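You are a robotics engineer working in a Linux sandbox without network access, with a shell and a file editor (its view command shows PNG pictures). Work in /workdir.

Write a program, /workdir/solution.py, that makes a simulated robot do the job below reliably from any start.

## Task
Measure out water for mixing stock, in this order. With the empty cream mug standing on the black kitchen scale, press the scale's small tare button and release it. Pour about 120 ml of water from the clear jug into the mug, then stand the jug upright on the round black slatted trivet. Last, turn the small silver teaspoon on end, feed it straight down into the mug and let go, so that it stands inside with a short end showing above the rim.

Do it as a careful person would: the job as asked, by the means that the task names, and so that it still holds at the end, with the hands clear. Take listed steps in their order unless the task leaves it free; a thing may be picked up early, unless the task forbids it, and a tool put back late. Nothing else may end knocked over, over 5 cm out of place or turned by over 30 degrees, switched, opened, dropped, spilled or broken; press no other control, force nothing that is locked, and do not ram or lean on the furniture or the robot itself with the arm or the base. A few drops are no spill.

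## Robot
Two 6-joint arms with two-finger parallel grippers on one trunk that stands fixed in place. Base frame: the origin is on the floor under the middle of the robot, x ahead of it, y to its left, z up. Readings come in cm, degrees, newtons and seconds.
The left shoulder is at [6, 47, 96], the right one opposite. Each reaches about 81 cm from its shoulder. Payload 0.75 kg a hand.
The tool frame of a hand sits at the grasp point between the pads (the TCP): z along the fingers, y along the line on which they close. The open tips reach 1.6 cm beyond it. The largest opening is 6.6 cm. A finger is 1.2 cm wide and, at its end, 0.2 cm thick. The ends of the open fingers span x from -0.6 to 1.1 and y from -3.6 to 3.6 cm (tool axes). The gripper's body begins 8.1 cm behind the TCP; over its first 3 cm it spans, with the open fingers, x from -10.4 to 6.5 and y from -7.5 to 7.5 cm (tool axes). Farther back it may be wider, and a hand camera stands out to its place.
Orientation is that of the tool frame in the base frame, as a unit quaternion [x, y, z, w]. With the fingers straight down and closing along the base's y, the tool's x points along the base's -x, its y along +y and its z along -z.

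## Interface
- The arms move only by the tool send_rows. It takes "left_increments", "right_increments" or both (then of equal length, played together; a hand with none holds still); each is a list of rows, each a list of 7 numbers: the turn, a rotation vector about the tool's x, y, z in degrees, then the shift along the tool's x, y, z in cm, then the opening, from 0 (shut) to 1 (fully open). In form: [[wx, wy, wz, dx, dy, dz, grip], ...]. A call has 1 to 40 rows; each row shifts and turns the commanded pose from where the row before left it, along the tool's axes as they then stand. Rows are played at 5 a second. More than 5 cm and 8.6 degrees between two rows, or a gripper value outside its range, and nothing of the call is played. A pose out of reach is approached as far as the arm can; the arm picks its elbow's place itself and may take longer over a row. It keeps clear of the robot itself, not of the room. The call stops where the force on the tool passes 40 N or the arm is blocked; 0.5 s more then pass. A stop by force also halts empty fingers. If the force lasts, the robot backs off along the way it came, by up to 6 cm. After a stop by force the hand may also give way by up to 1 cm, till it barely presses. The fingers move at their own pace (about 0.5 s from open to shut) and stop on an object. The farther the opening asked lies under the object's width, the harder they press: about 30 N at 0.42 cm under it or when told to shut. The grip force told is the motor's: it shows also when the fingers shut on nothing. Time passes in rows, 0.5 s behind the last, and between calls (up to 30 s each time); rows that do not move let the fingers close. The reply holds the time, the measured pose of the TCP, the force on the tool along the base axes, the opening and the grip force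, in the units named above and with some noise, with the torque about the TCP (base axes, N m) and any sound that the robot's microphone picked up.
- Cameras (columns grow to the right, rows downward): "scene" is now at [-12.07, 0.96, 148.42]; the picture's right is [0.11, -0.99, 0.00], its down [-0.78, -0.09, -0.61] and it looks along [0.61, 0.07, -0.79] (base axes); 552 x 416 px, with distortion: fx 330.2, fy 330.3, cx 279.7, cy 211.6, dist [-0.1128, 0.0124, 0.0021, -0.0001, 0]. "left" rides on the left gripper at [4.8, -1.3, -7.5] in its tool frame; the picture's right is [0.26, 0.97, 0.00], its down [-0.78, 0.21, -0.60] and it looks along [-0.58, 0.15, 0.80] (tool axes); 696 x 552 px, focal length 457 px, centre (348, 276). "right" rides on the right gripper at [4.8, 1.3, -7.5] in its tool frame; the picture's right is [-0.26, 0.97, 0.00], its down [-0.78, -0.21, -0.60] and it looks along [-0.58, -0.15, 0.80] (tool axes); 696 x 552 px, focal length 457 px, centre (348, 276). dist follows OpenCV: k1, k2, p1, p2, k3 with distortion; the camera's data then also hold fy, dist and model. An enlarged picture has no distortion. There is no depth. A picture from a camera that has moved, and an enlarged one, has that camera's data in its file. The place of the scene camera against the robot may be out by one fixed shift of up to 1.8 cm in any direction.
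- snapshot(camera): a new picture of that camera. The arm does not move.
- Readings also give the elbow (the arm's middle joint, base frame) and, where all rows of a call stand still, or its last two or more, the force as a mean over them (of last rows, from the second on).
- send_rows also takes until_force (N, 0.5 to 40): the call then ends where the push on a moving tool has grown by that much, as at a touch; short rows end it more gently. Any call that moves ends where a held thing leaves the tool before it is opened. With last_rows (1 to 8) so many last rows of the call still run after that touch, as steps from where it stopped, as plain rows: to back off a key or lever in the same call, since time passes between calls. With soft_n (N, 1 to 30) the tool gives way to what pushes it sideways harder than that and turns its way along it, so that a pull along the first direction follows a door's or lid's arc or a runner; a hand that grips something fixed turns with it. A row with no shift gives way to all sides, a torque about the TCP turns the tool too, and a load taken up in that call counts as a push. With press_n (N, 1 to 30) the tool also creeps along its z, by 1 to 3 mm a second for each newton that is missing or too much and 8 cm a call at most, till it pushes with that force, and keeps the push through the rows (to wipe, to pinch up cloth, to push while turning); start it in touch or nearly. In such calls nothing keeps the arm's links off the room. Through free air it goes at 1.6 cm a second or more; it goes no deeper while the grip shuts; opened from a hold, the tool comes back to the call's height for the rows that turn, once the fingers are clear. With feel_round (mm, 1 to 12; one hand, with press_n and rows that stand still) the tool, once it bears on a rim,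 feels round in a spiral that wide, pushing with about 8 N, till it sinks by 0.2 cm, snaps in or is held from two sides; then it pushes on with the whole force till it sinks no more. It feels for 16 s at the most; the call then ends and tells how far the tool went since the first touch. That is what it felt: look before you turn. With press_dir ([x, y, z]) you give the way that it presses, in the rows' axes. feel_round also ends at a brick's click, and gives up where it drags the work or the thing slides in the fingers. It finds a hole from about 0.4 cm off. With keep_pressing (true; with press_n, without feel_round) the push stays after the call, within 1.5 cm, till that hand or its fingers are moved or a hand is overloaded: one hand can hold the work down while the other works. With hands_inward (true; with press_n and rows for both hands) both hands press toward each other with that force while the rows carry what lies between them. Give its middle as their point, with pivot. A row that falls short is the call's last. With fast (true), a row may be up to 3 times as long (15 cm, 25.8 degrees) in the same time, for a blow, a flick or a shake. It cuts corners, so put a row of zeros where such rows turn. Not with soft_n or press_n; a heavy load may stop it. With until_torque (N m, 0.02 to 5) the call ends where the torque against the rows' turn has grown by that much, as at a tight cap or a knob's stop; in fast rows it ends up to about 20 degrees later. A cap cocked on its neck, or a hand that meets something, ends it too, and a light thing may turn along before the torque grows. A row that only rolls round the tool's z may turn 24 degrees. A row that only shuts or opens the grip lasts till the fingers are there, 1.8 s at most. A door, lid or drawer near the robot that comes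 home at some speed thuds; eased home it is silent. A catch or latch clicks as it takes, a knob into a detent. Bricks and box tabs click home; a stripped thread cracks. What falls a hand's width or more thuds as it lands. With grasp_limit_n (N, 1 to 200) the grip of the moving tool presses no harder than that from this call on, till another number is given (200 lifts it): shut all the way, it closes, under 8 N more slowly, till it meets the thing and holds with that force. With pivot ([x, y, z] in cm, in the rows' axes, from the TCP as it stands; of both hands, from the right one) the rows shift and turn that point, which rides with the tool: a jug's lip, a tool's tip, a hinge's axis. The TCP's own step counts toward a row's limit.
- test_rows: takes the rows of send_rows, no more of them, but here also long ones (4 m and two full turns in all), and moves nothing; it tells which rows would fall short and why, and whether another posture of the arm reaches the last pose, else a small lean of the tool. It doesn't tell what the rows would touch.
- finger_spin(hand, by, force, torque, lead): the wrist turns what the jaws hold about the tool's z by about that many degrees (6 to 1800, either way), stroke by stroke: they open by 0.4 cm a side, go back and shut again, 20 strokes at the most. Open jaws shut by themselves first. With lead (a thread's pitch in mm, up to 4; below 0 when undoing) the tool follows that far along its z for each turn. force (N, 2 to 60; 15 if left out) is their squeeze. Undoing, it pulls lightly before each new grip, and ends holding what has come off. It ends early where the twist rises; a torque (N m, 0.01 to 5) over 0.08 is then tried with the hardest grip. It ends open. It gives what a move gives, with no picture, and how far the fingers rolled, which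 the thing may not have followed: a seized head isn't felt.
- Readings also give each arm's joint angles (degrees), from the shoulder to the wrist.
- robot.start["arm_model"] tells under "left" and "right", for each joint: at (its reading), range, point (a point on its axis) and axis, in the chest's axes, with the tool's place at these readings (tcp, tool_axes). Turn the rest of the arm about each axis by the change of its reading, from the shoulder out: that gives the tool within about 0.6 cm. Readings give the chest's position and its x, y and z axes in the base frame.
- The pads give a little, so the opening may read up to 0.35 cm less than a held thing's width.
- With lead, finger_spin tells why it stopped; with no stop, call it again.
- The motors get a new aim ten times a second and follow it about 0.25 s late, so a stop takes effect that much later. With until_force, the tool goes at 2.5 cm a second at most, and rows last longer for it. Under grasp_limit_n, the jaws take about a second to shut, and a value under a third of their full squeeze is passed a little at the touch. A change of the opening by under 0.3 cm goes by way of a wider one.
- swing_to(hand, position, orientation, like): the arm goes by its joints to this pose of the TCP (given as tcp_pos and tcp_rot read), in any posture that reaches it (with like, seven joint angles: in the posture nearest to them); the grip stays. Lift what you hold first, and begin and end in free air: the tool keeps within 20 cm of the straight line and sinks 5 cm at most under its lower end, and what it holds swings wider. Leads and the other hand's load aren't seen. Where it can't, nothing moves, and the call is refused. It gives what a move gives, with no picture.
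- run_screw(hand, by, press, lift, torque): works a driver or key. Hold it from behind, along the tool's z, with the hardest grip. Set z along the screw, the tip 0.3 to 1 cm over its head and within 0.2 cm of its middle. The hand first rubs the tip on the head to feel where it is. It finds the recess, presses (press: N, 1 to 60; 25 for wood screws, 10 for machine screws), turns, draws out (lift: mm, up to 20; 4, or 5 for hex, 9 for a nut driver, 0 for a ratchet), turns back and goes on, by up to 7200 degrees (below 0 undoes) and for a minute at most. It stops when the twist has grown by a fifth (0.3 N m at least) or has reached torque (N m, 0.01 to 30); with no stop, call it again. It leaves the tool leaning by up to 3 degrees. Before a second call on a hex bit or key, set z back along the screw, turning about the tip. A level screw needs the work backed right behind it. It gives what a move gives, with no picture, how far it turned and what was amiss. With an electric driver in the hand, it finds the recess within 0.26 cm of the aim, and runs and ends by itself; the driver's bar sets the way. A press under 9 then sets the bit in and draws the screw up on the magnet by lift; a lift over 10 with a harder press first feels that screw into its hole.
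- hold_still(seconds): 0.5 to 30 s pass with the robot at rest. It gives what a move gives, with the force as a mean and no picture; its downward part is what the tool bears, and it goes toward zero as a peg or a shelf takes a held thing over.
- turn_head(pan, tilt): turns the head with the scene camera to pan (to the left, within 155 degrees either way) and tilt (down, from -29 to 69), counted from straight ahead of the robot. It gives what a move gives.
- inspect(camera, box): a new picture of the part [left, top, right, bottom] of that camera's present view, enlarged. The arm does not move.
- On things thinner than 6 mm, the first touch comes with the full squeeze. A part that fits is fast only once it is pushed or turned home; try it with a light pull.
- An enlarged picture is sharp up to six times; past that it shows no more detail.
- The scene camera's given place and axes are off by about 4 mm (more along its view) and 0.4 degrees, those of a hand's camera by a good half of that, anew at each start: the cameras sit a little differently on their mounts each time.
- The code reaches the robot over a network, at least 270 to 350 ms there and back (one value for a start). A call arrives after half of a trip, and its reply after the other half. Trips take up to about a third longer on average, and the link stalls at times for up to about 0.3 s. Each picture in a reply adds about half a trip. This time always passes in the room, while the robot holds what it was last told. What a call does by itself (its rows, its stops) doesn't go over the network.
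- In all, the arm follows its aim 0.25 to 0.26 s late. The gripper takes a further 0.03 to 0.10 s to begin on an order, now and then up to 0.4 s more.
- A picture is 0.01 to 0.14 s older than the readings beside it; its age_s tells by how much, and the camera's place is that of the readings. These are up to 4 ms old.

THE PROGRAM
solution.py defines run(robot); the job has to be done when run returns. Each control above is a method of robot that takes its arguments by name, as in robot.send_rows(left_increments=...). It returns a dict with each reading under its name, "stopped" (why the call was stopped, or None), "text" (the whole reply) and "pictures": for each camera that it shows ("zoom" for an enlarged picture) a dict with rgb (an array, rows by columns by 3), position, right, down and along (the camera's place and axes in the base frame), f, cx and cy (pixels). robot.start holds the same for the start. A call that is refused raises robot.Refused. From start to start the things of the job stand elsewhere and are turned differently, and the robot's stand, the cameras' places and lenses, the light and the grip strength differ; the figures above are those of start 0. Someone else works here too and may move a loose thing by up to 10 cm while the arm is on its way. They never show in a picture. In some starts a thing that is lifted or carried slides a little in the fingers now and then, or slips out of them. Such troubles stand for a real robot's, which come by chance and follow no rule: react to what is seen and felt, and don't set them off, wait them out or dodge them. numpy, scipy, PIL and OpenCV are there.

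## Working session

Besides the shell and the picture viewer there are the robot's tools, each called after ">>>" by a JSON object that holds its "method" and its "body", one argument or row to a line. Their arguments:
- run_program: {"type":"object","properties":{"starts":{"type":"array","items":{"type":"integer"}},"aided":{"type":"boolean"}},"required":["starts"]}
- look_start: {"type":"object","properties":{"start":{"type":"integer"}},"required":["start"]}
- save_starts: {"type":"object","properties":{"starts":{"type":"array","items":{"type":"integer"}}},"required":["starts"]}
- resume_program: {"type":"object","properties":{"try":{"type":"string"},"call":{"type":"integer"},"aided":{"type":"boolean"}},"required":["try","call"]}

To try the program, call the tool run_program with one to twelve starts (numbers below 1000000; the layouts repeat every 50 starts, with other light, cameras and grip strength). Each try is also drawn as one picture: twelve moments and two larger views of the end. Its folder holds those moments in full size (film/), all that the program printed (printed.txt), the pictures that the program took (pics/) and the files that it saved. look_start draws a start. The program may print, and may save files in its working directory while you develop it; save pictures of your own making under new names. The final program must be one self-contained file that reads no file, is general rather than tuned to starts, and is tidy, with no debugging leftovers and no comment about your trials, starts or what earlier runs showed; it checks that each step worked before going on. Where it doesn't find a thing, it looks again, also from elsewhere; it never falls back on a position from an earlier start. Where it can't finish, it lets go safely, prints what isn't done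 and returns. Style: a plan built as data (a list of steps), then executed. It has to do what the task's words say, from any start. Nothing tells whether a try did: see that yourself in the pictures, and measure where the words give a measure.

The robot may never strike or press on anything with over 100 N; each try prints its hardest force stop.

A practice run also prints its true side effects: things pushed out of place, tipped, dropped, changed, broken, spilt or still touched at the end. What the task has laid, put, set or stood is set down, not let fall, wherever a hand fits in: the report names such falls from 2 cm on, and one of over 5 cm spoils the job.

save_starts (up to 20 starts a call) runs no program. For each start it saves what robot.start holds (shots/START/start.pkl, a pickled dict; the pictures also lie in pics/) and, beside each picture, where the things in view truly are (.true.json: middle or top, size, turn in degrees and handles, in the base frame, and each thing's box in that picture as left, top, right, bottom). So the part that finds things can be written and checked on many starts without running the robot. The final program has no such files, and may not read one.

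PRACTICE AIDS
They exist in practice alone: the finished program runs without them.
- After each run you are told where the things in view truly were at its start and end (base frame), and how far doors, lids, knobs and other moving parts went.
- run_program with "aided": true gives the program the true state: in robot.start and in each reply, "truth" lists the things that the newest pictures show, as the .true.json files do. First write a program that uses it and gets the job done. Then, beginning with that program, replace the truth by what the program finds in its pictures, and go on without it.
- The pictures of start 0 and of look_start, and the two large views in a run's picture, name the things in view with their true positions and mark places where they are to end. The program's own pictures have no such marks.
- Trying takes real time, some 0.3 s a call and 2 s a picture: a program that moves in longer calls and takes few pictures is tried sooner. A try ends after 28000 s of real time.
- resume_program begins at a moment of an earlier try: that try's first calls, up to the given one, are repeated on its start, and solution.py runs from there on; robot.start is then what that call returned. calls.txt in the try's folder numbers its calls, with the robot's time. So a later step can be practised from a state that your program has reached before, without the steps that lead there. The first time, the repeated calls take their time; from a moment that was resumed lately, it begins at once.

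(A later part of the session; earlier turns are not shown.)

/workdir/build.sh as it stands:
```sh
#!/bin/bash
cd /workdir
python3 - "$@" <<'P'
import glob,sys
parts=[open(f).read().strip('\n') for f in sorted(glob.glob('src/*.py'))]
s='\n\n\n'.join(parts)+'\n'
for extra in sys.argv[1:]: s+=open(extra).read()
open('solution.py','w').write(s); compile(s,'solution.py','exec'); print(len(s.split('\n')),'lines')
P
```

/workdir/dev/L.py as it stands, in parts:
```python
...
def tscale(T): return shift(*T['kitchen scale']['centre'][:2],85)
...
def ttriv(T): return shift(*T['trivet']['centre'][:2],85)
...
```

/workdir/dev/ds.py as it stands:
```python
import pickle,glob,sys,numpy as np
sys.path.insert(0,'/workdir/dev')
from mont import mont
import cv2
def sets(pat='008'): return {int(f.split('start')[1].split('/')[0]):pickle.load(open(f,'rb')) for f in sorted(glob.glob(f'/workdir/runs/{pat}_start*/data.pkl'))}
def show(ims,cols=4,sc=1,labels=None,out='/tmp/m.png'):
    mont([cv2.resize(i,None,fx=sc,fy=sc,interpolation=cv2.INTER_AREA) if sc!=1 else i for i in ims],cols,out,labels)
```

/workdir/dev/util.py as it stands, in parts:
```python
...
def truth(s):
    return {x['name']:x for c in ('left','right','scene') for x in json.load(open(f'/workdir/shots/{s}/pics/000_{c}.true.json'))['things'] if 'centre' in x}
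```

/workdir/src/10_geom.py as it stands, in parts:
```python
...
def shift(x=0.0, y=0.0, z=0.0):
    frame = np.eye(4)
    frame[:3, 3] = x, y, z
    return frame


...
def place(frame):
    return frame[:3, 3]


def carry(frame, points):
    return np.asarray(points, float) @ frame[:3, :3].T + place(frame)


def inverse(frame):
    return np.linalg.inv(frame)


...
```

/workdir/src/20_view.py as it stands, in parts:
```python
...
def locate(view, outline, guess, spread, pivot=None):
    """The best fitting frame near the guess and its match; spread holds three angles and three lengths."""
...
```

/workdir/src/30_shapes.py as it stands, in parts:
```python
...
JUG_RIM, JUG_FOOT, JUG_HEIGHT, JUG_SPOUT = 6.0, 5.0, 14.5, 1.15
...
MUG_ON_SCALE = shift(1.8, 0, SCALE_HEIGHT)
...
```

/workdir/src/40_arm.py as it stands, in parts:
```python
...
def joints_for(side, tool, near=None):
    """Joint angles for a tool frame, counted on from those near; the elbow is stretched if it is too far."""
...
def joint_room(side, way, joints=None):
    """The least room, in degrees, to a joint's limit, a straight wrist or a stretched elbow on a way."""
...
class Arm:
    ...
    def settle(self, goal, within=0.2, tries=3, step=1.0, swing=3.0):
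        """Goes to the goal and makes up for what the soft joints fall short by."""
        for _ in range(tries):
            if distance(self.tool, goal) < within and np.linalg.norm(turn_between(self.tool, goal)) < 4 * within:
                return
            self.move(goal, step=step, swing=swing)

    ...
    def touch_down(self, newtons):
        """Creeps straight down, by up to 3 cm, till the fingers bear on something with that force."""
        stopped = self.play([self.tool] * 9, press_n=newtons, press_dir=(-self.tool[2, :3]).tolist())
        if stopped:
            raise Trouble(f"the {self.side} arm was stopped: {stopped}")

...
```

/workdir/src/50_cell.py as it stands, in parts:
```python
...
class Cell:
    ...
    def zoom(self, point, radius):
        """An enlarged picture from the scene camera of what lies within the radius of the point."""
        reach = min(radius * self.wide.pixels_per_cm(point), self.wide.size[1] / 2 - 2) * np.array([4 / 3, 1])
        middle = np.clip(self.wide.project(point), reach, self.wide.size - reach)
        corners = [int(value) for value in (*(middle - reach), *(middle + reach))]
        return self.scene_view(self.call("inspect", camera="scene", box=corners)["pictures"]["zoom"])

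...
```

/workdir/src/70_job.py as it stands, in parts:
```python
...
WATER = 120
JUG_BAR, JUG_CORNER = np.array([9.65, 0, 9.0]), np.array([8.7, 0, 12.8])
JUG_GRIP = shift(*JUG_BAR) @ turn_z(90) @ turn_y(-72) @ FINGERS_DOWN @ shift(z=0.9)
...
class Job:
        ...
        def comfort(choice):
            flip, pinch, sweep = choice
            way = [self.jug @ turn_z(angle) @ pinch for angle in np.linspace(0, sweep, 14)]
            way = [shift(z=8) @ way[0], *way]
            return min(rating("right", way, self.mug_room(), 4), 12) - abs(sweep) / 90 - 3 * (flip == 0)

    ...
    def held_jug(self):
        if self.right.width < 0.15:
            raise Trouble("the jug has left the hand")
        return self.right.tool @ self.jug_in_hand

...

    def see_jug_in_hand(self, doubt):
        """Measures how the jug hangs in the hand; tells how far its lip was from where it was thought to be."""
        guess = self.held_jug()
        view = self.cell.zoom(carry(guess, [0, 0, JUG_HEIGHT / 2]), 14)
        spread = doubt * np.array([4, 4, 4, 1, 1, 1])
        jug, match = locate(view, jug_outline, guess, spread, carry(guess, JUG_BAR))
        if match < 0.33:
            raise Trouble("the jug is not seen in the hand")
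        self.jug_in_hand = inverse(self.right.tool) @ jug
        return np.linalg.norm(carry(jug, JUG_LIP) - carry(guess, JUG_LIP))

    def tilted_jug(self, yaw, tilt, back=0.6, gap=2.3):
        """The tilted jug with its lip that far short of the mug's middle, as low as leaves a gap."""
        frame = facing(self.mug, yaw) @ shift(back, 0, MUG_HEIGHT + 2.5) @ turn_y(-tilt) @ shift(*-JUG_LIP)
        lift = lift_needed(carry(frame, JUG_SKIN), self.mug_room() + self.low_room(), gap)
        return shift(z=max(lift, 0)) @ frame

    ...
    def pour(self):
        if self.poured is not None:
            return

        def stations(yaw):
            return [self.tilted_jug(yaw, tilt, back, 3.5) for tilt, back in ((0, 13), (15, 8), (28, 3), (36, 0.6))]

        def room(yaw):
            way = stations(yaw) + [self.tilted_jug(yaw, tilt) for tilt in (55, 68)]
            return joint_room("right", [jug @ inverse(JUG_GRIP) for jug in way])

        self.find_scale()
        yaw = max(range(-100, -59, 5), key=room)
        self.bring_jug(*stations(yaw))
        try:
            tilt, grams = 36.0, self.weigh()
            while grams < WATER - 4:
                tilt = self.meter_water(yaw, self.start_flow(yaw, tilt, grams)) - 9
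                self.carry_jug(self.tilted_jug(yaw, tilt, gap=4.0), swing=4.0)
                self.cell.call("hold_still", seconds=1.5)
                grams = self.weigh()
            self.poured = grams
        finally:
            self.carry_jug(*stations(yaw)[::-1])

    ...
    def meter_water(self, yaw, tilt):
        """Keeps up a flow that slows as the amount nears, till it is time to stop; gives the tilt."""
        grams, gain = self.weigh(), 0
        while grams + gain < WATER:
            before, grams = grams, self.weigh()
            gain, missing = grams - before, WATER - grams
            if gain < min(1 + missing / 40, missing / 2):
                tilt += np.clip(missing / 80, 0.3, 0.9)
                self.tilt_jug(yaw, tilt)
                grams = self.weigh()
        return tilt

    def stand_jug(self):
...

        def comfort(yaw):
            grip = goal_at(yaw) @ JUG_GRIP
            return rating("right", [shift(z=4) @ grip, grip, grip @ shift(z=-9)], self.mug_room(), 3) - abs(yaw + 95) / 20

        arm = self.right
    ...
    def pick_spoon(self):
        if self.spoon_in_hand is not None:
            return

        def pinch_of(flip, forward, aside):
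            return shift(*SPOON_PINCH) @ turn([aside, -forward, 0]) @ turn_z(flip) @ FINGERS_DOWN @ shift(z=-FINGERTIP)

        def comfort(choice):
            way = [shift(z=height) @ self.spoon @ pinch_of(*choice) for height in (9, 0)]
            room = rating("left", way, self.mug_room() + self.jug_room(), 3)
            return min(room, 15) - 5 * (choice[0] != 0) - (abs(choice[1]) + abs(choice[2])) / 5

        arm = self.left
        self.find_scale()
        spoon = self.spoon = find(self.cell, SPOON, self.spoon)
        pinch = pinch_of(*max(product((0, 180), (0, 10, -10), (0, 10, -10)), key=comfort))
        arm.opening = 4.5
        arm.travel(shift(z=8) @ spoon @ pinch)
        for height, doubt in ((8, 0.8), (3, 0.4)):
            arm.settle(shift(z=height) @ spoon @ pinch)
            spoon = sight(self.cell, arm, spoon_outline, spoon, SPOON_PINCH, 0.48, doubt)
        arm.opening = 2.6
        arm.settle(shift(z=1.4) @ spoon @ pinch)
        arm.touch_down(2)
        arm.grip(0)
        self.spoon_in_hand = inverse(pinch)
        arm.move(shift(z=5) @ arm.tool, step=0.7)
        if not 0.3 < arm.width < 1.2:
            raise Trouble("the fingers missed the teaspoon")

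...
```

View /tmp/m.png

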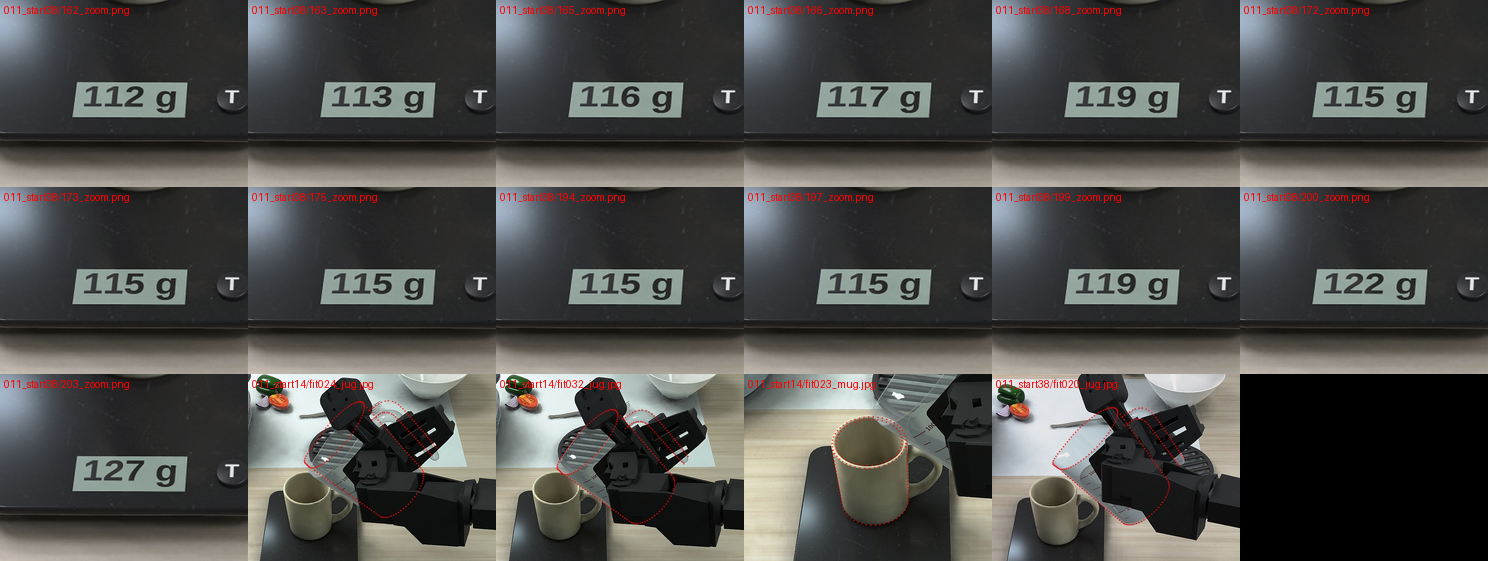

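```bash
cd /workdir && cat > dev/ed.py <<'P'
def sub(path, old, new):
    s=open(path).read(); assert s.count(old)==1,(path,old,s.count(old)); open(path,'w').write(s.replace(old,new))
def span(path, first, last, new):
    s=open(path).read(); i=s.index(first); j=s.index(last,i) if last else len(s); open(path,'w').write(s[:i]+new+s[j:])
A='src/40_arm.py'; J='src/70_job.py'; C='src/50_cell.py'; F='src/60_find.py'; S='src/30_shapes.py'; V='src/20_view.py'; PL='src/80_plan.py'
P
python3 - <<'P'
exec(open('dev/ed.py').read())
sub(A,'[self.tool] * 9, press_n','[self.tool] * 20, press_n')
sub(A,'by up to 3 cm, till','by 2 cm or so, till')
sub(J,'arm.touch_down(2)','arm.touch_down(4)')
sub(J,'arm.settle(shift(z=1.4) @ spoon @ pinch)','arm.settle(shift(z=1.2) @ spoon @ pinch)')
span(J,'    def see_jug_in_hand(','    def tilted_jug(','''    def see_jug_in_hand(self):
        """Measures how the jug hangs in the hand, unless the arm hides too much of it."""
        guess = self.held_jug()
        view = self.cell.zoom(carry(guess, [0, 0, JUG_HEIGHT / 2]), 14)
        fits = [locate(view, jug_outline, guess, doubt * np.array([4, 4, 4, 1, 1, 1]), carry(guess, JUG_BAR))
                for doubt in (0.6, 1.5)]
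        jug, match = fits[int(fits[1][1] > fits[0][1] + 0.05)]
        if match > 0.38:
            self.jug_in_hand = inverse(self.right.tool) @ jug

''')
s=open(J).read(); import re
s=re.sub(r'see_jug_in_hand\([0-9.]+\)','see_jug_in_hand()',s); open(J,'w').write(s)
sub(J,'''        def room(yaw):
            way = stations(yaw) + [self.tilted_jug(yaw, tilt) for tilt in (55, 68)]
            return joint_room("right", [jug @ inverse(JUG_GRIP) for jug in way])
''','''        def comfort(yaw):
            way = stations(yaw) + [self.tilted_jug(yaw, tilt) for tilt in (55, 68)]
            return min(joint_room("right", [jug @ inverse(JUG_GRIP) for jug in way]), 15) - abs(yaw + 78) / 8
''')
sub(J,'range(-100, -59, 5), key=room','range(-100, -59, 5), key=comfort')
sub(J,'while grams < WATER - 4:','while grams < WATER - 7:')
sub(J,'while grams + gain < WATER:','while grams + gain < WATER + 2:')
sub(J,'if gain < min(1 + missing / 40, missing / 2):','if gain < min(1 + missing / 40, missing / 2 + 1.5):')
P
python3 - <<'P'
exec(open('/workdir/dev/L.py').read())
from dev.util import truth
class Jb(Job):
    def __init__(s): pass
for st in range(0,40,2):
    T=truth(st); j=Jb(); j.scale=tscale(T); j.mug=j.scale@MUG_ON_SCALE; j.trivet=ttriv(T)
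    out=[]
    for yaw in range(-100,-59,5):
        way=[j.tilted_jug(yaw, tilt, back, 3.5) for tilt, back in ((0, 13), (15, 8), (28, 3), (36, 0.6))]+[j.tilted_jug(yaw,t) for t in (55,68)]
        out.append(round(joint_room('right',[g@inverse(JUG_GRIP) for g in way])))
    print(st,place(j.mug)[:2],out)
P
```

```text
0 [35.8 10.4] [-4, -4, -4, -4, -4, -4, -4, -7, -7]
2 [40.8  6.5] [-4, -4, -4, -4, -4, -4, -7, -7, -7]
4 [45.8  2.5] [-4, -4, -4, -4, -4, -7, -7, -7, -7]
6 [45.8 11.5] [-4, -4, -4, -4, -4, -7, -7, -7, -7]
8 [40.  7.] [-4, -4, -4, -4, -4, -4, -8, -8, -8]
10 [34.  2.] [21, 18, 13, 7, -4, -4, -4, -4, -7]
12 [40.8 -0.8] [13, 6, -4, -4, -4, -4, -4, -7, -7]
14 [40.8  7. ] [-4, -4, -4, -4, -4, -4, -8, -8, -7]
16 [40.8  0.8] [10, 1, -4, -4, -4, -4, -5, -7, -7]
18 [37.  2.] [16, 12, 5, -4, -4, -4, -4, -7, -7]
20 [40.8 15.5] [-4, -4, -4, -4, -4, -4, -7, -7, -7]
22 [36.8  2. ] [17, 12, 6, -4, -4, -4, -4, -5, -7]
24 [40.8  8. ] [-4, -4, -4, -4, -4, -4, -7, -7, -7]
26 [45.8  7.4] [-4, -4, -4, -4, -4, -7, -7, -7, -7]
28 [40.8 -0.5] [12, 6, -4, -4, -4, -4, -4, -7, -7]
30 [45.8 10.4] [-4, -4, -4, -4, -4, -8, -8, -8, -7]
32 [35.8  8.1] [8, -4, -4, -4, -4, -4, -4, -8, -8]
34 [35.8  5.7] [13, 7, -4, -4, -4, -4, -4, -4, -8]
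36 [40.8  3.9] [2, -4, -4, -4, -4, -4, -7, -7, -7]
38 [45.8  9.5] [-4, -4, -4, -4, -4, -7, -7, -7, -7]
```

```bash
cd /workdir && python3 - <<'P'
exec(open('/workdir/dev/L.py').read())
from dev.util import truth
class Jb(Job):
    def __init__(s): pass
for st in (0,6,20,38,10):
    T=truth(st); j=Jb(); j.scale=tscale(T); j.mug=j.scale@MUG_ON_SCALE; j.trivet=ttriv(T)
    for yaw in (-100,-80):
        way=[j.tilted_jug(yaw, tilt, back, 3.5) for tilt, back in ((0, 13), (36, 0.6))]+[j.tilted_jug(yaw,t) for t in (55,61,68)]
        print(st,place(j.mug)[:2],yaw)
        for g in way: t=g@inverse(JUG_GRIP); print('   ',place(t),joints_for('right',t), place(g@JUG_GRIP), joints_for('right',g@JUG_GRIP))
P
```

```text
0 [35.8 10.4] -100
    [ 40.32 -19.55  90.38] [ 15.7   20.76 127.   102.12  61.22 -56.75] [ 31.47 -19.1   97.22] [ 77.82   9.3  125.77 -78.54  75.86 133.3 ]
    [ 41.7  -11.69 104.97] [35.19 10.56 85.65 28.62 59.86 35.89] [ 33.59  -7.07 111.15] [ 78.54  25.04  73.61 -74.17  96.78  63.4 ]
    [ 41.84 -10.92 105.38] [41.05 20.92 64.08 10.7  81.77 50.74] [ 34.04  -4.49 110.2 ] [ 78.66  34.78  61.92 -78.02 102.04  42.84]
    [ 41.96 -10.24 106.78] [43.08 27.22 50.34  6.59 93.58 54.  ] [ 34.25  -3.34 111.05] [ 78.69  38.57  54.66 -80.3  103.87  33.31]
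    [ 42.15  -9.18 108.64] [ 45.43  46.25  11.25   2.6  119.18  56.76] [ 34.52  -1.81 112.21] [ 78.74  44.28  43.39 -83.75 105.66  20.46]
0 [35.8 10.4] -80
    [ 50.29 -16.2   92.18] [ 14.23  40.62  82.81  76.99  76.77 -31.25] [ 41.82 -18.8   99.02] [  55.54    4.12  128.46 -108.2    45.61  132.65]
    [ 48.9   -8.34 104.97] [31.08 37.13 43.6  33.38 85.51 22.52] [ 39.7   -6.77 111.15] [ 70.51  15.62  88.15 -79.56  68.86  62.04]
    [ 48.77  -7.57 105.38] [ 37.56  51.45  11.25  15.87 108.56  33.8 ] [ 39.24  -4.19 110.2 ] [ 72.97  23.54  80.7  -82.84  75.87  45.93]
    [ 48.65  -6.88 106.78] [ 40.01  50.48  11.25  10.29 112.39  34.43] [ 39.04  -3.04 111.05] [ 73.79  26.08  76.   -83.59  78.17  38.43]
    [ 48.46  -5.83 108.64] [ 42.98  49.57  11.25   3.76 116.95  34.75] [ 38.77  -1.52 112.21] [ 74.74  29.42  69.54 -84.68  80.63  29.05]
6 [45.8 11.5] -100
    [ 50.32 -18.45  90.38] [ 13.46  32.68 103.02  93.62  60.95 -42.87] [ 41.47 -18.    97.22] [ 62.61  15.76 115.67 -87.25  65.32 128.05]
    [ 51.7  -10.59 104.97] [29.63 30.37 55.26 28.46 71.81 36.07] [ 43.59  -5.97 111.15] [ 67.87  34.08  58.52 -75.59  88.07  54.81]
    [ 51.84  -9.82 105.38] [ 35.03  51.24  11.25  12.35 104.97  49.55] [ 44.04  -3.39 110.2 ] [ 68.74  45.94  41.83 -79.92  93.98  32.11]
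    [ 51.96  -9.14 106.78] [ 36.98  50.54  11.25   7.96 109.94  50.24] [ 44.25  -2.24 111.05] [ 69.04  53.    27.88 -82.22  96.15  19.46]
    [ 52.15  -8.08 108.64] [ 39.28  49.96  11.25   2.9  115.73  50.6 ] [ 44.52  -0.71 112.21] [ 69.38  61.32  11.25 -85.45  97.83   4.26]
6 [45.8 11.5] -80
    [ 60.29 -15.1   92.13] [12.88 64.   36.51 72.74 84.07 -9.16] [ 51.82 -17.7   98.97] [  43.83   15.35  112.   -113.81   35.36  130.12]
    [ 58.9   -7.24 104.97] [27.16 56.59 11.25 34.58 98.31 26.58] [ 49.7   -5.67 111.15] [ 59.68  25.95  72.13 -77.91  59.51  53.57]
    [ 58.77  -6.47 105.38] [ 32.88  54.76  11.25  16.32 106.56  28.59] [ 49.24  -3.09 110.2 ] [ 62.6   33.69  63.81 -82.07  66.64  37.48]
    [ 58.65  -5.78 106.78] [ 35.09  53.73  11.25  10.6  109.99  29.16] [ 49.04  -1.94 111.05] [ 63.6   36.56  58.22 -82.59  69.02  29.64]
    [ 58.46  -4.73 108.64] [ 37.81  52.71  11.25   3.88 114.12  29.45] [ 48.77  -0.42 112.21] [ 64.78  40.68  49.97 -83.21  71.6   19.48]
20 [40.8 15.5] -100
    [ 45.32 -14.45  90.38] [ 20.99  28.14 112.16 102.41  56.59 -49.  ] [ 36.47 -14.    97.22] [ 72.09  18.34 111.45 -80.74  72.64 127.12]
    [ 46.7   -6.59 104.97] [36.72 25.35 63.52 26.25 65.68 41.22] [ 38.59  -1.97 111.15] [ 74.41  40.17  47.78 -75.65  95.56  51.94]
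    [ 46.84  -5.82 105.38] [ 41.65  46.65  19.26  10.63 100.44  54.84] [ 39.04   0.61 110.2 ] [ 74.8   60.79  13.14 -82.69 102.03  19.22]
    [ 46.96  -5.14 106.78] [ 43.4   50.01  11.25   6.94 109.73  56.26] [ 39.25   1.76 111.05] [ 74.93  61.86  11.25 -84.73 102.75  12.31]
    [ 47.15  -4.08 108.64] [ 45.44  49.54  11.25   2.52 115.89  56.61] [ 39.52   3.29 112.21] [ 75.08  61.93  11.25 -86.95 103.22   5.25]
20 [40.8 15.5] -80
    [ 55.29 -11.1   90.38] [ 18.08  54.36  59.37  76.33  75.72 -20.72] [ 46.82 -13.7   97.22] [  53.64   17.02  113.62 -108.04   43.65  130.66]
    [ 53.9   -3.24 104.97] [32.8  55.81 11.25 33.02 96.06 31.38] [ 44.7   -1.67 111.15] [ 67.02  28.86  67.36 -76.88  67.03  53.31]
    [ 53.77  -2.47 105.38] [ 38.48  54.17  11.25  15.49 105.73  33.86] [ 44.24   0.91 110.2 ] [ 69.41  37.69  56.8  -80.66  73.79  35.41]
    [ 53.65  -1.78 106.78] [ 40.63  53.21  11.25  10.04 109.6   34.5 ] [ 44.04   2.06 111.05] [ 70.22  41.31  49.74 -81.38  76.09  26.74]
    [ 53.46  -0.73 108.64] [ 43.26  52.3   11.25   3.67 114.21  34.83] [ 43.77   3.58 112.21] [ 71.17  47.01  38.34 -82.25  78.61  14.89]
38 [45.8  9.5] -100
    [ 50.32 -20.45  90.38] [ 10.79  32.13 104.13  91.95  62.83 -43.4 ] [ 41.47 -20.    97.22] [ 61.09  13.21 119.75 -88.97  64.14 129.7 ]
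    [ 51.7  -12.59 104.97] [27.61 27.89 59.39 29.44 71.34 33.37] [ 43.59  -7.97 111.15] [ 67.    29.64  66.06 -75.78  86.47  57.6 ]
    [ 51.84 -11.82 105.38] [ 33.28  50.75  11.25  12.78 105.78  48.09] [ 44.04  -5.39 110.2 ] [ 67.97  40.01  52.66 -79.66  92.35  36.8 ]
    [ 51.96 -11.14 106.78] [ 35.33  50.04  11.25   8.24 110.64  48.78] [ 44.25  -4.24 111.05] [ 68.3   44.62  43.68 -81.49  94.37  26.75]
    [ 52.15 -10.08 108.64] [ 37.75  49.44  11.25   3.   116.31  49.15] [ 44.52  -2.71 112.21] [ 68.68  53.37  26.23 -84.41  96.52  11.26]
38 [45.8  9.5] -80
    [ 60.29 -17.1   91.98] [ 10.98  62.45  39.91  72.58  85.3  -11.49] [ 51.82 -19.7   98.82] [  41.54   13.48  115.29 -118.18   34.36  133.72]
    [ 58.9   -9.24 104.97] [25.48 56.3  11.25 35.05 99.44 25.46] [ 49.7   -7.67 111.15] [ 58.43  22.41  77.79 -79.23  57.89  55.71]
    [ 58.77  -8.47 105.38] [ 31.36  54.4   11.25  16.57 107.3   27.29] [ 49.24  -5.09 110.2 ] [ 61.54  29.74  70.53 -83.41  65.25  40.35]
    [ 58.65  -7.78 106.78] [ 33.63  53.34  11.25  10.76 110.62  27.85] [ 49.04  -3.94 111.05] [ 62.6   32.27  65.66 -83.9   67.66  32.87]
    [ 58.46  -6.73 108.64] [ 36.43  52.3   11.25   3.94 114.62  28.13] [ 48.77  -2.42 112.21] [ 63.85  35.74  58.73 -84.53  70.26  23.4 ]
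10 [34.  2.] -100
    [ 38.52 -27.95  90.38] [  0.63  17.49 133.59  90.25  69.19 -59.44] [ 29.67 -27.5   97.22] [ 77.79  -3.76 143.6  -79.79  74.94 138.13]
    [ 39.9  -20.09 104.97] [25.7  -0.39 99.77 32.74 61.95 24.79] [ 31.79 -15.47 111.15] [ 78.68   8.69  97.98 -73.37  94.66  71.19]
    [ 40.04 -19.32 105.38] [33.58  7.12 83.88 12.54 77.4  42.08] [ 32.24 -12.89 110.2 ] [ 78.81  17.34  90.35 -75.92  99.69  53.78]
    [ 40.16 -18.64 106.78] [36.3  11.11 74.83  7.59 86.09 46.31] [ 32.45 -11.74 111.05] [ 78.85  19.96  85.73 -77.49 101.61  45.88]
    [ 40.35 -17.58 108.64] [39.43 17.5  61.41  2.63 98.04 49.87] [ 32.72 -10.21 112.21] [ 78.89  23.32  79.52 -79.78 103.63  35.99]
10 [34.  2.] -80
    [ 48.49 -24.6   92.14] [  4.58  35.72  92.48  72.51  83.08 -37.99] [ 40.02 -27.2   98.98] [  47.19   -8.51  144.   -119.39   41.28  140.04]
    [ 47.1  -16.74 104.97] [23.42 22.55 67.96 35.29 81.74 10.63] [ 37.9  -15.17 111.15] [ 68.67   0.29 108.83 -82.15  66.27  67.45]
    [ 46.97 -15.97 105.38] [31.05 28.1  52.59 15.86 92.93 22.75] [ 37.44 -12.59 110.2 ] [ 71.85   8.07 103.7  -85.17  74.03  53.56]
    [ 46.85 -15.28 106.78] [ 33.96  32.75  40.98  10.25 101.58  26.44] [ 37.24 -11.44 111.05] [ 72.89  10.21 100.13 -85.67  76.53  46.77]
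    [ 46.66 -14.23 108.64] [ 37.51  46.45  11.25   4.11 120.38  29.65] [ 36.97  -9.92 112.21] [ 74.08  12.88  95.36 -86.47  79.26  38.4 ]
```

```bash
cd /workdir && python3 - <<'P'
exec(open('dev/ed.py').read())
sub(J,'[jug @ inverse(JUG_GRIP) for jug in way]','[jug @ JUG_GRIP for jug in way]')
P
./build.sh dev/tail.py
cat > dev/sum.sh <<'P'
#!/bin/bash
# summary of a batch of runs
for d in $(ls -d runs/$1_start* | sort -t t -k3 -n); do
  echo "## $d  $(grep -c TROUBLE $d/log.txt) troubles; weigh: $(grep weigh $d/log.txt | awk '{printf "%s ", $NF}' | awk '{for(i=NF-6;i<=NF;i++) if(i>0) printf "%s ", $i}') | $(tail -1 $d/printed.txt | cut -c1-80)"
  grep -E "TROUBLE|SOUND|stopped" $d/log.txt | cut -c1-220
done
P
chmod +x dev/sum.sh
```

```text
1207 lines
```

>>> {"method": "run_program", "body": {
  "starts": [0,1,2,3,4,5,6,8,9,10,14,38],
  "aided": true
}}

```text
start 0: the program ran to its end; ended at 278 s after 207 calls; force stops 0; side effects: none; picture: runs/012_start0/film.png
truly, at the start (base frame, cm): kitchen scale tare button middle [25.4, 4.9, 86.9], slid to -0.0 (shut 0.0, open 0.2); water jug middle [24.8, -20.2, 92.2], turned 99.0 degrees; mug middle [35.8, 8.6, 91.5], turned -90.0 degrees; trivet middle [52.1, -15.5, 85.9], turned 69.0 degrees; teaspoon middle [27.6, 39.0, 85.7], turned -70.0 degrees; mug top [35.8, 10.4, 87.5], turned -90.0 degrees; kitchen scale middle [34.0, 10.4, 85.9], turned -90.0 degrees; sponge middle [59.0, -60.0, 92.6]; heat knob middle [48.0, 40.8, 88.2], turned to -0.0 degrees (shut 0.0, open -250.0)
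truly, at the end (base frame, cm): kitchen scale tare button middle [25.4, 4.9, 86.9], slid to -0.0 (shut 0.0, open 0.2); water jug middle [54.3, -17.3, 94.0], turned -99.0 degrees; mug middle [35.8, 8.6, 91.5], turned -90.0 degrees; trivet middle [52.1, -15.5, 85.9], turned 69.0 degrees; teaspoon middle [36.9, 8.3, 94.0], turned 116.0 degrees; heat knob middle [48.0, 40.8, 88.2], turned to -0.0 degrees (shut 0.0, open -250.0); sponge middle [59.0, -60.0, 92.6]; cooking pot middle [65.0, 40.0, 97.3], turned -105.0 degrees
truly, parts that move: kitchen scale tare button slides from 0 (shut) to 2 (open) mm: -0 at the start, -0 to 2 on the way, -0 at the end; heat knob turns from 0 (shut) to -250 (open) degrees: -0 at the start, -0 to -0 on the way, -0 at the end; packet drawer slides from 0 (shut) to 330 (open) mm: 0 at the start, 0 to 0 on the way, 0 at the end; utensil drawer slides from 0 (shut) to 330 (open) mm: 0 at the start, 0 to 0 on the way, 0 at the end
Done, with 126 g of water in the mug.

start 1: the program ran to its end; ended at 228 s after 157 calls; force stops 0; side effects: none; picture: runs/012_start1/film.png
truly, at the start (base frame, cm): kitchen scale tare button middle [25.4, 0.9, 86.9], slid to -0.0 (shut 0.0, open 0.2); water jug middle [25.9, -18.6, 92.2], turned -77.0 degrees; mug middle [35.8, 4.6, 91.5], turned -90.0 degrees; trivet middle [54.0, -18.9, 85.9], turned 10.0 degrees; teaspoon middle [23.3, 24.4, 85.7], turned -61.0 degrees; mug top [35.8, 6.4, 87.5], turned -90.0 degrees; kitchen scale middle [34.0, 6.4, 85.9], turned -90.0 degrees
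truly, at the end (base frame, cm): kitchen scale tare button middle [25.4, 0.9, 86.9], slid to -0.0 (shut 0.0, open 0.2); water jug middle [55.4, -20.3, 94.0], turned -96.0 degrees; mug middle [35.3, 4.8, 91.5], turned -96.0 degrees; trivet middle [54.0, -18.9, 85.9], turned 10.0 degrees; teaspoon middle [34.4, 4.6, 93.9], turned 48.0 degrees; heat knob middle [48.0, 40.8, 88.2], turned to -0.0 degrees (shut 0.0, open -250.0); sponge middle [59.0, -60.0, 92.6]; cooking pot middle [65.0, 40.0, 97.3], turned -105.0 degrees
truly, parts that move: kitchen scale tare button slides from 0 (shut) to 2 (open) mm: -0 at the start, -0 to 2 on the way, -0 at the end; heat knob turns from 0 (shut) to -250 (open) degrees: -0 at the start, -0 to -0 on the way, -0 at the end; packet drawer slides from 0 (shut) to 330 (open) mm: 0 at the start, 0 to 0 on the way, 0 at the end
Done, with 122 g of water in the mug.

start 2: the program ran to its end; ended at 267 s after 180 calls; force stops 0; side effects: none; picture: runs/012_start2/film.png
truly, at the start (base frame, cm): kitchen scale tare button middle [30.4, 1.0, 86.9], slid to -0.0 (shut 0.0, open 0.2); water jug middle [34.1, -19.7, 92.2], turned -38.0 degrees; mug middle [40.8, 4.7, 91.5], turned -90.0 degrees; trivet middle [59.8, -19.2, 85.9], turned 44.0 degrees; teaspoon middle [38.6, 27.9, 85.7], turned 151.0 degrees; kitchen scale middle [39.0, 6.5, 85.9], turned -90.0 degrees
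truly, at the end (base frame, cm): kitchen scale tare button middle [30.4, 1.0, 86.9], slid to -0.0 (shut 0.0, open 0.2); water jug middle [60.4, -20.4, 94.0], turned -94.0 degrees; mug middle [40.8, 4.7, 91.5], turned -90.0 degrees; trivet middle [59.8, -19.2, 85.9], turned 44.0 degrees; teaspoon middle [40.4, 4.2, 94.0], turned 80.0 degrees; heat knob middle [53.0, 40.8, 88.2], turned to -0.0 degrees (shut 0.0, open -250.0)
truly, parts that move: kitchen scale tare button slides from 0 (shut) to 2 (open) mm: -0 at the start, -0 to 2 on the way, -0 at the end; heat knob turns from 0 (shut) to -250 (open) degrees: -0 at the start, -0 to -0 on the way, -0 at the end; packet drawer slides from 0 (shut) to 330 (open) mm: 0 at the start, 0 to 0 on the way, 0 at the end
Done, with 120 g of water in the mug.

start 3: the program ran to its end; ended at 296 s after 201 calls; force stops 0; side effects: none; picture: runs/012_start3/film.png
truly, at the start (base frame, cm): kitchen scale tare button middle [30.4, -4.3, 86.9], slid to -0.0 (shut 0.0, open 0.2); water jug middle [32.5, -26.1, 92.2], turned -144.0 degrees; mug middle [40.8, -0.6, 91.5], turned -90.0 degrees; trivet middle [55.5, -24.8, 85.9], turned -103.0 degrees; teaspoon middle [32.6, 23.1, 85.7], turned -64.0 degrees; kitchen scale middle [39.0, 1.2, 85.9], turned -90.0 degrees; heat knob middle [53.0, 35.8, 88.2], turned to -0.0 degrees (shut 0.0, open -250.0)
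truly, at the end (base frame, cm): kitchen scale tare button middle [30.4, -4.3, 86.9], slid to -0.0 (shut 0.0, open 0.2); water jug middle [56.6, -26.3, 94.0], turned -96.0 degrees; mug middle [40.8, -0.6, 91.5], turned -90.0 degrees; trivet middle [55.5, -24.8, 85.9], turned -103.0 degrees; teaspoon middle [41.9, -1.0, 94.1], turned 133.0 degrees; heat knob middle [53.0, 35.8, 88.2], turned to -0.0 degrees (shut 0.0, open -250.0)
truly, parts that move: kitchen scale tare button slides from 0 (shut) to 2 (open) mm: -0 at the start, -0 to 2 on the way, -0 at the end; heat knob turns from 0 (shut) to -250 (open) degrees: -0 at the start, -0 to -0 on the way, -0 at the end; packet drawer slides from 0 (shut) to 330 (open) mm: 0 at the start, 0 to 0 on the way, 0 at the end; utensil drawer slides from 0 (shut) to 330 (open) mm: 0 at the start, 0 to 0 on the way, 0 at the end
stand the teaspoon in the mug: the left arm was stopped: stopped in row 2 (left hand): the held thing left the tool; the commanded pose is now the measured one
Done, with 119 g of water in the mug.

start 4: the program ran to its end; ended at 404 s after 345 calls; force stops 0; side effects: none; picture: runs/012_start4/film.png
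truly, at the start (base frame, cm): kitchen scale tare button middle [35.4, -3.0, 86.9], slid to -0.0 (shut 0.0, open 0.2); water jug middle [40.9, -20.9, 92.2], turned 125.0 degrees; mug middle [45.8, 0.7, 91.5], turned -90.0 degrees; trivet middle [64.4, -24.9, 85.9], turned 173.0 degrees; teaspoon middle [31.5, 27.3, 85.7], turned 77.0 degrees; kitchen scale middle [44.0, 2.5, 85.9], turned -90.0 degrees
truly, at the end (base frame, cm): kitchen scale tare button middle [35.4, -3.0, 86.9], slid to -0.0 (shut 0.0, open 0.2); water jug middle [65.4, -26.4, 94.0], turned -102.0 degrees; mug middle [45.8, 0.7, 91.5], turned -90.0 degrees; trivet middle [64.4, -24.9, 85.9], turned 173.0 degrees; teaspoon middle [45.9, 0.1, 94.0], turned 112.0 degrees; heat knob middle [58.0, 35.8, 88.2], turned to -0.0 degrees (shut 0.0, open -250.0)
truly, parts that move: kitchen scale tare button slides from 0 (shut) to 2 (open) mm: -0 at the start, -0 to 2 on the way, -0 at the end; heat knob turns from 0 (shut) to -250 (open) degrees: -0 at the start, -0 to -0 on the way, -0 at the end; packet drawer slides from 0 (shut) to 330 (open) mm: 0 at the start, 0 to 0 on the way, 0 at the end
stand the teaspoon in the mug: the scale's display cannot be read
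pick up the teaspoon: the teaspoon was not found
pick up the teaspoon: the teaspoon was not found
pick up the teaspoon: the teaspoon was not found
pick up the teaspoon: the teaspoon was not found
pick up the teaspoon: the teaspoon was not found
Not done: pick up the teaspoon; stand the teaspoon in the mug

start 5: the program ran to its end; ended at 387 s after 329 calls; force stops 0; side effects: none; picture: runs/012_start5/film.png
truly, at the start (base frame, cm): kitchen scale tare button middle [35.4, 4.4, 86.9], slid to -0.0 (shut 0.0, open 0.2); water jug middle [38.4, -13.2, 92.2], turned -122.0 degrees; mug middle [45.8, 8.1, 91.5], turned -90.0 degrees; trivet middle [68.4, -20.1, 85.9], turned -88.0 degrees; teaspoon middle [44.8, 26.2, 85.7], turned 146.0 degrees; kitchen scale middle [44.0, 9.9, 85.9], turned -90.0 degrees
truly, at the end (base frame, cm): kitchen scale tare button middle [35.4, 4.4, 86.9], slid to -0.0 (shut 0.0, open 0.2); water jug middle [69.2, -21.5, 94.0], turned -98.0 degrees; mug middle [45.8, 8.1, 91.5], turned -90.0 degrees; trivet middle [68.4, -20.1, 85.9], turned -88.0 degrees; teaspoon middle [45.3, 7.6, 94.0], turned 70.0 degrees; heat knob middle [58.0, 40.8, 88.2], turned to -0.0 degrees (shut 0.0, open -250.0)
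truly, parts that move: kitchen scale tare button slides from 0 (shut) to 2 (open) mm: -0 at the start, -0 to 2 on the way, -0 at the end; heat knob turns from 0 (shut) to -250 (open) degrees: -0 at the start, -0 to -0 on the way, -0 at the end; packet drawer slides from 0 (shut) to 330 (open) mm: 0 at the start, 0 to 0 on the way, 0 at the end; kettle switch turns from 0 (shut) to 14 (open) degrees: 0 at the start, 0 to 0 on the way, 0 at the end
stand the teaspoon in the mug: the scale's display cannot be read
pick up the teaspoon: the teaspoon was not found
pick up the teaspoon: the teaspoon was not found
pick up the teaspoon: the teaspoon was not found
pick up the teaspoon: the teaspoon was not found
pick up the teaspoon: the teaspoon was not found
Not done: pick up the teaspoon; stand the teaspoon in the mug

start 6: the program ran to its end; ended at 245 s after 173 calls; force stops 0; side effects: none; picture: runs/012_start6/film.png
truly, at the start (base frame, cm): kitchen scale tare button middle [35.4, 6.0, 86.9], slid to -0.0 (shut 0.0, open 0.2); water jug middle [36.7, -20.8, 92.2], turned -162.0 degrees; mug middle [45.8, 9.7, 91.5], turned -90.0 degrees; trivet middle [63.6, -11.0, 85.9], turned 172.0 degrees; teaspoon middle [37.3, 27.4, 85.7], turned 5.0 degrees; kitchen scale middle [44.0, 11.5, 85.9], turned -90.0 degrees
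truly, at the end (base frame, cm): kitchen scale tare button middle [35.4, 6.0, 86.9], slid to -0.0 (shut 0.0, open 0.2); water jug middle [64.5, -12.2, 94.0], turned -94.0 degrees; mug middle [44.8, 10.1, 91.5], turned -103.0 degrees; trivet middle [63.6, -11.0, 85.9], turned 172.0 degrees; teaspoon middle [43.4, 11.5, 93.7], turned 1.0 degrees; heat knob middle [58.0, 45.8, 88.2], turned to -0.0 degrees (shut 0.0, open -250.0)
truly, parts that move: kitchen scale tare button slides from 0 (shut) to 2 (open) mm: -0 at the start, -0 to 2 on the way, -0 at the end; heat knob turns from 0 (shut) to -250 (open) degrees: -0 at the start, -0 to -0 on the way, -0 at the end; packet drawer slides from 0 (shut) to 330 (open) mm: 0 at the start, 0 to 0 on the way, 0 at the end
Done, with 121 g of water in the mug.

start 8: the program ran to its end; ended at 230 s after 165 calls; force stops 0; side effects: none; picture: runs/012_start8/film.png
truly, at the start (base frame, cm): kitchen scale tare button middle [29.6, 1.5, 86.9], slid to -0.0 (shut 0.0, open 0.2); water jug middle [37.0, -21.6, 92.2], turned -112.0 degrees; mug middle [40.0, 5.2, 91.5], turned -90.0 degrees; trivet middle [63.0, -21.7, 85.9], turned 17.0 degrees; teaspoon middle [35.9, 23.8, 85.7], turned 6.0 degrees; kitchen scale middle [38.2, 7.0, 85.9], turned -90.0 degrees
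truly, at the end (base frame, cm): kitchen scale tare button middle [29.6, 1.5, 86.9], slid to -0.0 (shut 0.0, open 0.2); water jug middle [64.0, -23.1, 94.0], turned -100.0 degrees; mug middle [40.0, 5.2, 91.5], turned -90.0 degrees; trivet middle [63.0, -21.7, 85.9], turned 17.0 degrees; teaspoon middle [39.1, 4.9, 93.9], turned 53.0 degrees; heat knob middle [58.0, 45.8, 88.2], turned to -0.0 degrees (shut 0.0, open -250.0)
truly, parts that move: kitchen scale tare button slides from 0 (shut) to 2 (open) mm: -0 at the start, -0 to 2 on the way, -0 at the end; heat knob turns from 0 (shut) to -250 (open) degrees: -0 at the start, -0 to -0 on the way, -0 at the end; packet drawer slides from 0 (shut) to 330 (open) mm: 0 at the start, 0 to 0 on the way, 0 at the end; kettle switch turns from 0 (shut) to 14 (open) degrees: 0 at the start, 0 to 0 on the way, 0 at the end
Done, with 120 g of water in the mug.

start 9: the program ran to its end; ended at 220 s after 157 calls; force stops 0; side effects: none; picture: runs/012_start9/film.png
truly, at the start (base frame, cm): kitchen scale tare button middle [30.4, 2.5, 86.9], slid to -0.0 (shut 0.0, open 0.2); water jug middle [35.1, -22.6, 92.2], turned -87.0 degrees; mug middle [40.8, 6.2, 91.5], turned -90.0 degrees; trivet middle [54.4, -15.7, 85.9], turned 173.0 degrees; teaspoon middle [29.5, 34.9, 85.7], turned 21.0 degrees; kitchen scale middle [39.0, 8.0, 85.9], turned -90.0 degrees
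truly, at the end (base frame, cm): kitchen scale tare button middle [30.4, 2.5, 86.9], slid to -0.0 (shut 0.0, open 0.2); water jug middle [55.1, -16.9, 94.0], turned -96.0 degrees; mug middle [40.8, 6.2, 91.5], turned -90.0 degrees; trivet middle [54.4, -15.7, 85.9], turned 173.0 degrees; teaspoon middle [40.3, 5.5, 94.1], turned 86.0 degrees; heat knob middle [53.0, 40.8, 88.2], turned to -0.0 degrees (shut 0.0, open -250.0)
truly, parts that move: kitchen scale tare button slides from 0 (shut) to 2 (open) mm: -0 at the start, -0 to 2 on the way, -0 at the end; heat knob turns from 0 (shut) to -250 (open) degrees: -0 at the start, -0 to -0 on the way, -0 at the end; packet drawer slides from 0 (shut) to 330 (open) mm: 0 at the start, 0 to 0 on the way, 0 at the end
Done, with 123 g of water in the mug.

start 10: the program ran to its end; ended at 231 s after 169 calls; force stops 0; side effects: none; picture: runs/012_start10/film.png
truly, at the start (base frame, cm): kitchen scale tare button middle [23.6, -3.5, 86.9], slid to -0.0 (shut 0.0, open 0.2); water jug middle [31.3, -18.6, 92.2], turned -89.0 degrees; mug middle [34.0, 0.2, 91.5], turned -90.0 degrees; trivet middle [51.7, -20.7, 85.9], turned -32.0 degrees; teaspoon middle [36.3, 34.1, 85.7], turned 176.0 degrees; kitchen scale middle [32.2, 2.0, 85.9], turned -90.0 degrees
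truly, at the end (base frame, cm): kitchen scale tare button middle [23.6, -3.5, 86.9], slid to -0.0 (shut 0.0, open 0.2); water jug middle [52.7, -22.1, 94.0], turned -95.0 degrees; mug middle [34.0, 0.2, 91.5], turned -90.0 degrees; trivet middle [51.7, -20.7, 85.9], turned -32.0 degrees; teaspoon middle [33.5, -0.2, 93.9], turned 108.0 degrees; heat knob middle [53.0, 40.8, 88.2], turned to -0.0 degrees (shut 0.0, open -250.0)
truly, parts that move: kitchen scale tare button slides from 0 (shut) to 2 (open) mm: -0 at the start, -0 to 2 on the way, -0 at the end; heat knob turns from 0 (shut) to -250 (open) degrees: -0 at the start, -0 to -0 on the way, -0 at the end; packet drawer slides from 0 (shut) to 330 (open) mm: 0 at the start, 0 to 0 on the way, 0 at the end; utensil drawer slides from 0 (shut) to 330 (open) mm: 0 at the start, 0 to 0 on the way, 0 at the end
pick up the teaspoon: the fingers missed the teaspoon
stand the teaspoon in the mug: the teaspoon is not seen in the hand
Done, with 122 g of water in the mug.

start 14: the program ran to its end; ended at 280 s after 187 calls; force stops 0; side effects: none; picture: runs/012_start14/film.png
truly, at the start (base frame, cm): kitchen scale tare button middle [30.4, 1.5, 86.9], slid to -0.0 (shut 0.0, open 0.2); water jug middle [38.2, -22.0, 92.2], turned 106.0 degrees; mug middle [40.8, 5.2, 91.5], turned -90.0 degrees; trivet middle [62.5, -0.4, 85.9], turned -101.0 degrees; teaspoon middle [29.0, 38.6, 85.7], turned 156.0 degrees; kitchen scale middle [39.0, 7.0, 85.9], turned -90.0 degrees; heat knob middle [53.0, 35.8, 88.2], turned to -0.0 degrees (shut 0.0, open -250.0)
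truly, at the end (base frame, cm): kitchen scale tare button middle [30.4, 1.5, 86.9], slid to -0.0 (shut 0.0, open 0.2); water jug middle [63.2, -1.3, 94.0], turned -90.0 degrees; mug middle [40.8, 5.2, 91.5], turned -90.0 degrees; trivet middle [62.5, -0.4, 85.9], turned -101.0 degrees; teaspoon middle [40.4, 4.7, 94.0], turned 55.0 degrees; heat knob middle [53.0, 35.8, 88.2], turned to -0.0 degrees (shut 0.0, open -250.0)
truly, parts that move: kitchen scale tare button slides from 0 (shut) to 2 (open) mm: -0 at the start, -0 to 2 on the way, -0 at the end; heat knob turns from 0 (shut) to -250 (open) degrees: -0 at the start, -0 to -0 on the way, -0 at the end; packet drawer slides from 0 (shut) to 330 (open) mm: 0 at the start, 0 to 0 on the way, 0 at the end; utensil drawer slides from 0 (shut) to 330 (open) mm: 0 at the start, 0 to 0 on the way, 0 at the end
tare the scale: the hand's camera does not show the thing where it was
Done, with 119 g of water in the mug.

start 38: the program ran to its end; ended at 265 s after 180 calls; force stops 0; side effects: none; picture: runs/012_start38/film.png
truly, at the start (base frame, cm): kitchen scale tare button middle [35.4, 4.0, 86.9], slid to -0.0 (shut 0.0, open 0.2); water jug middle [36.0, -14.1, 92.2], turned -64.0 degrees; mug middle [45.8, 7.7, 91.5], turned -90.0 degrees; trivet middle [64.3, -12.5, 85.9], turned -72.0 degrees; teaspoon middle [48.1, 37.2, 85.7], turned -156.0 degrees; kitchen scale middle [44.0, 9.5, 85.9], turned -90.0 degrees
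truly, at the end (base frame, cm): kitchen scale tare button middle [35.4, 4.0, 86.9], slid to -0.0 (shut 0.0, open 0.2); water jug middle [66.0, -13.7, 94.0], turned -95.0 degrees; mug middle [45.8, 7.7, 91.5], turned -90.0 degrees; trivet middle [64.3, -12.5, 85.9], turned -72.0 degrees; teaspoon middle [46.1, 7.1, 94.0], turned 67.0 degrees; heat knob middle [58.0, 40.8, 88.2], turned to -0.0 degrees (shut 0.0, open -250.0)
truly, parts that move: kitchen scale tare button slides from 0 (shut) to 2 (open) mm: -0 at the start, -0 to 1.9 on the way, -0 at the end; heat knob turns from 0 (shut) to -250 (open) degrees: -0 at the start, -0 to -0 on the way, -0 at the end; packet drawer slides from 0 (shut) to 330 (open) mm: 0 at the start, 0 to 0 on the way, 0 at the end; utensil drawer slides from 0 (shut) to 330 (open) mm: 0 at the start, 0 to 0 on the way, 0 at the end
Done, with 120 g of water in the mug.
```

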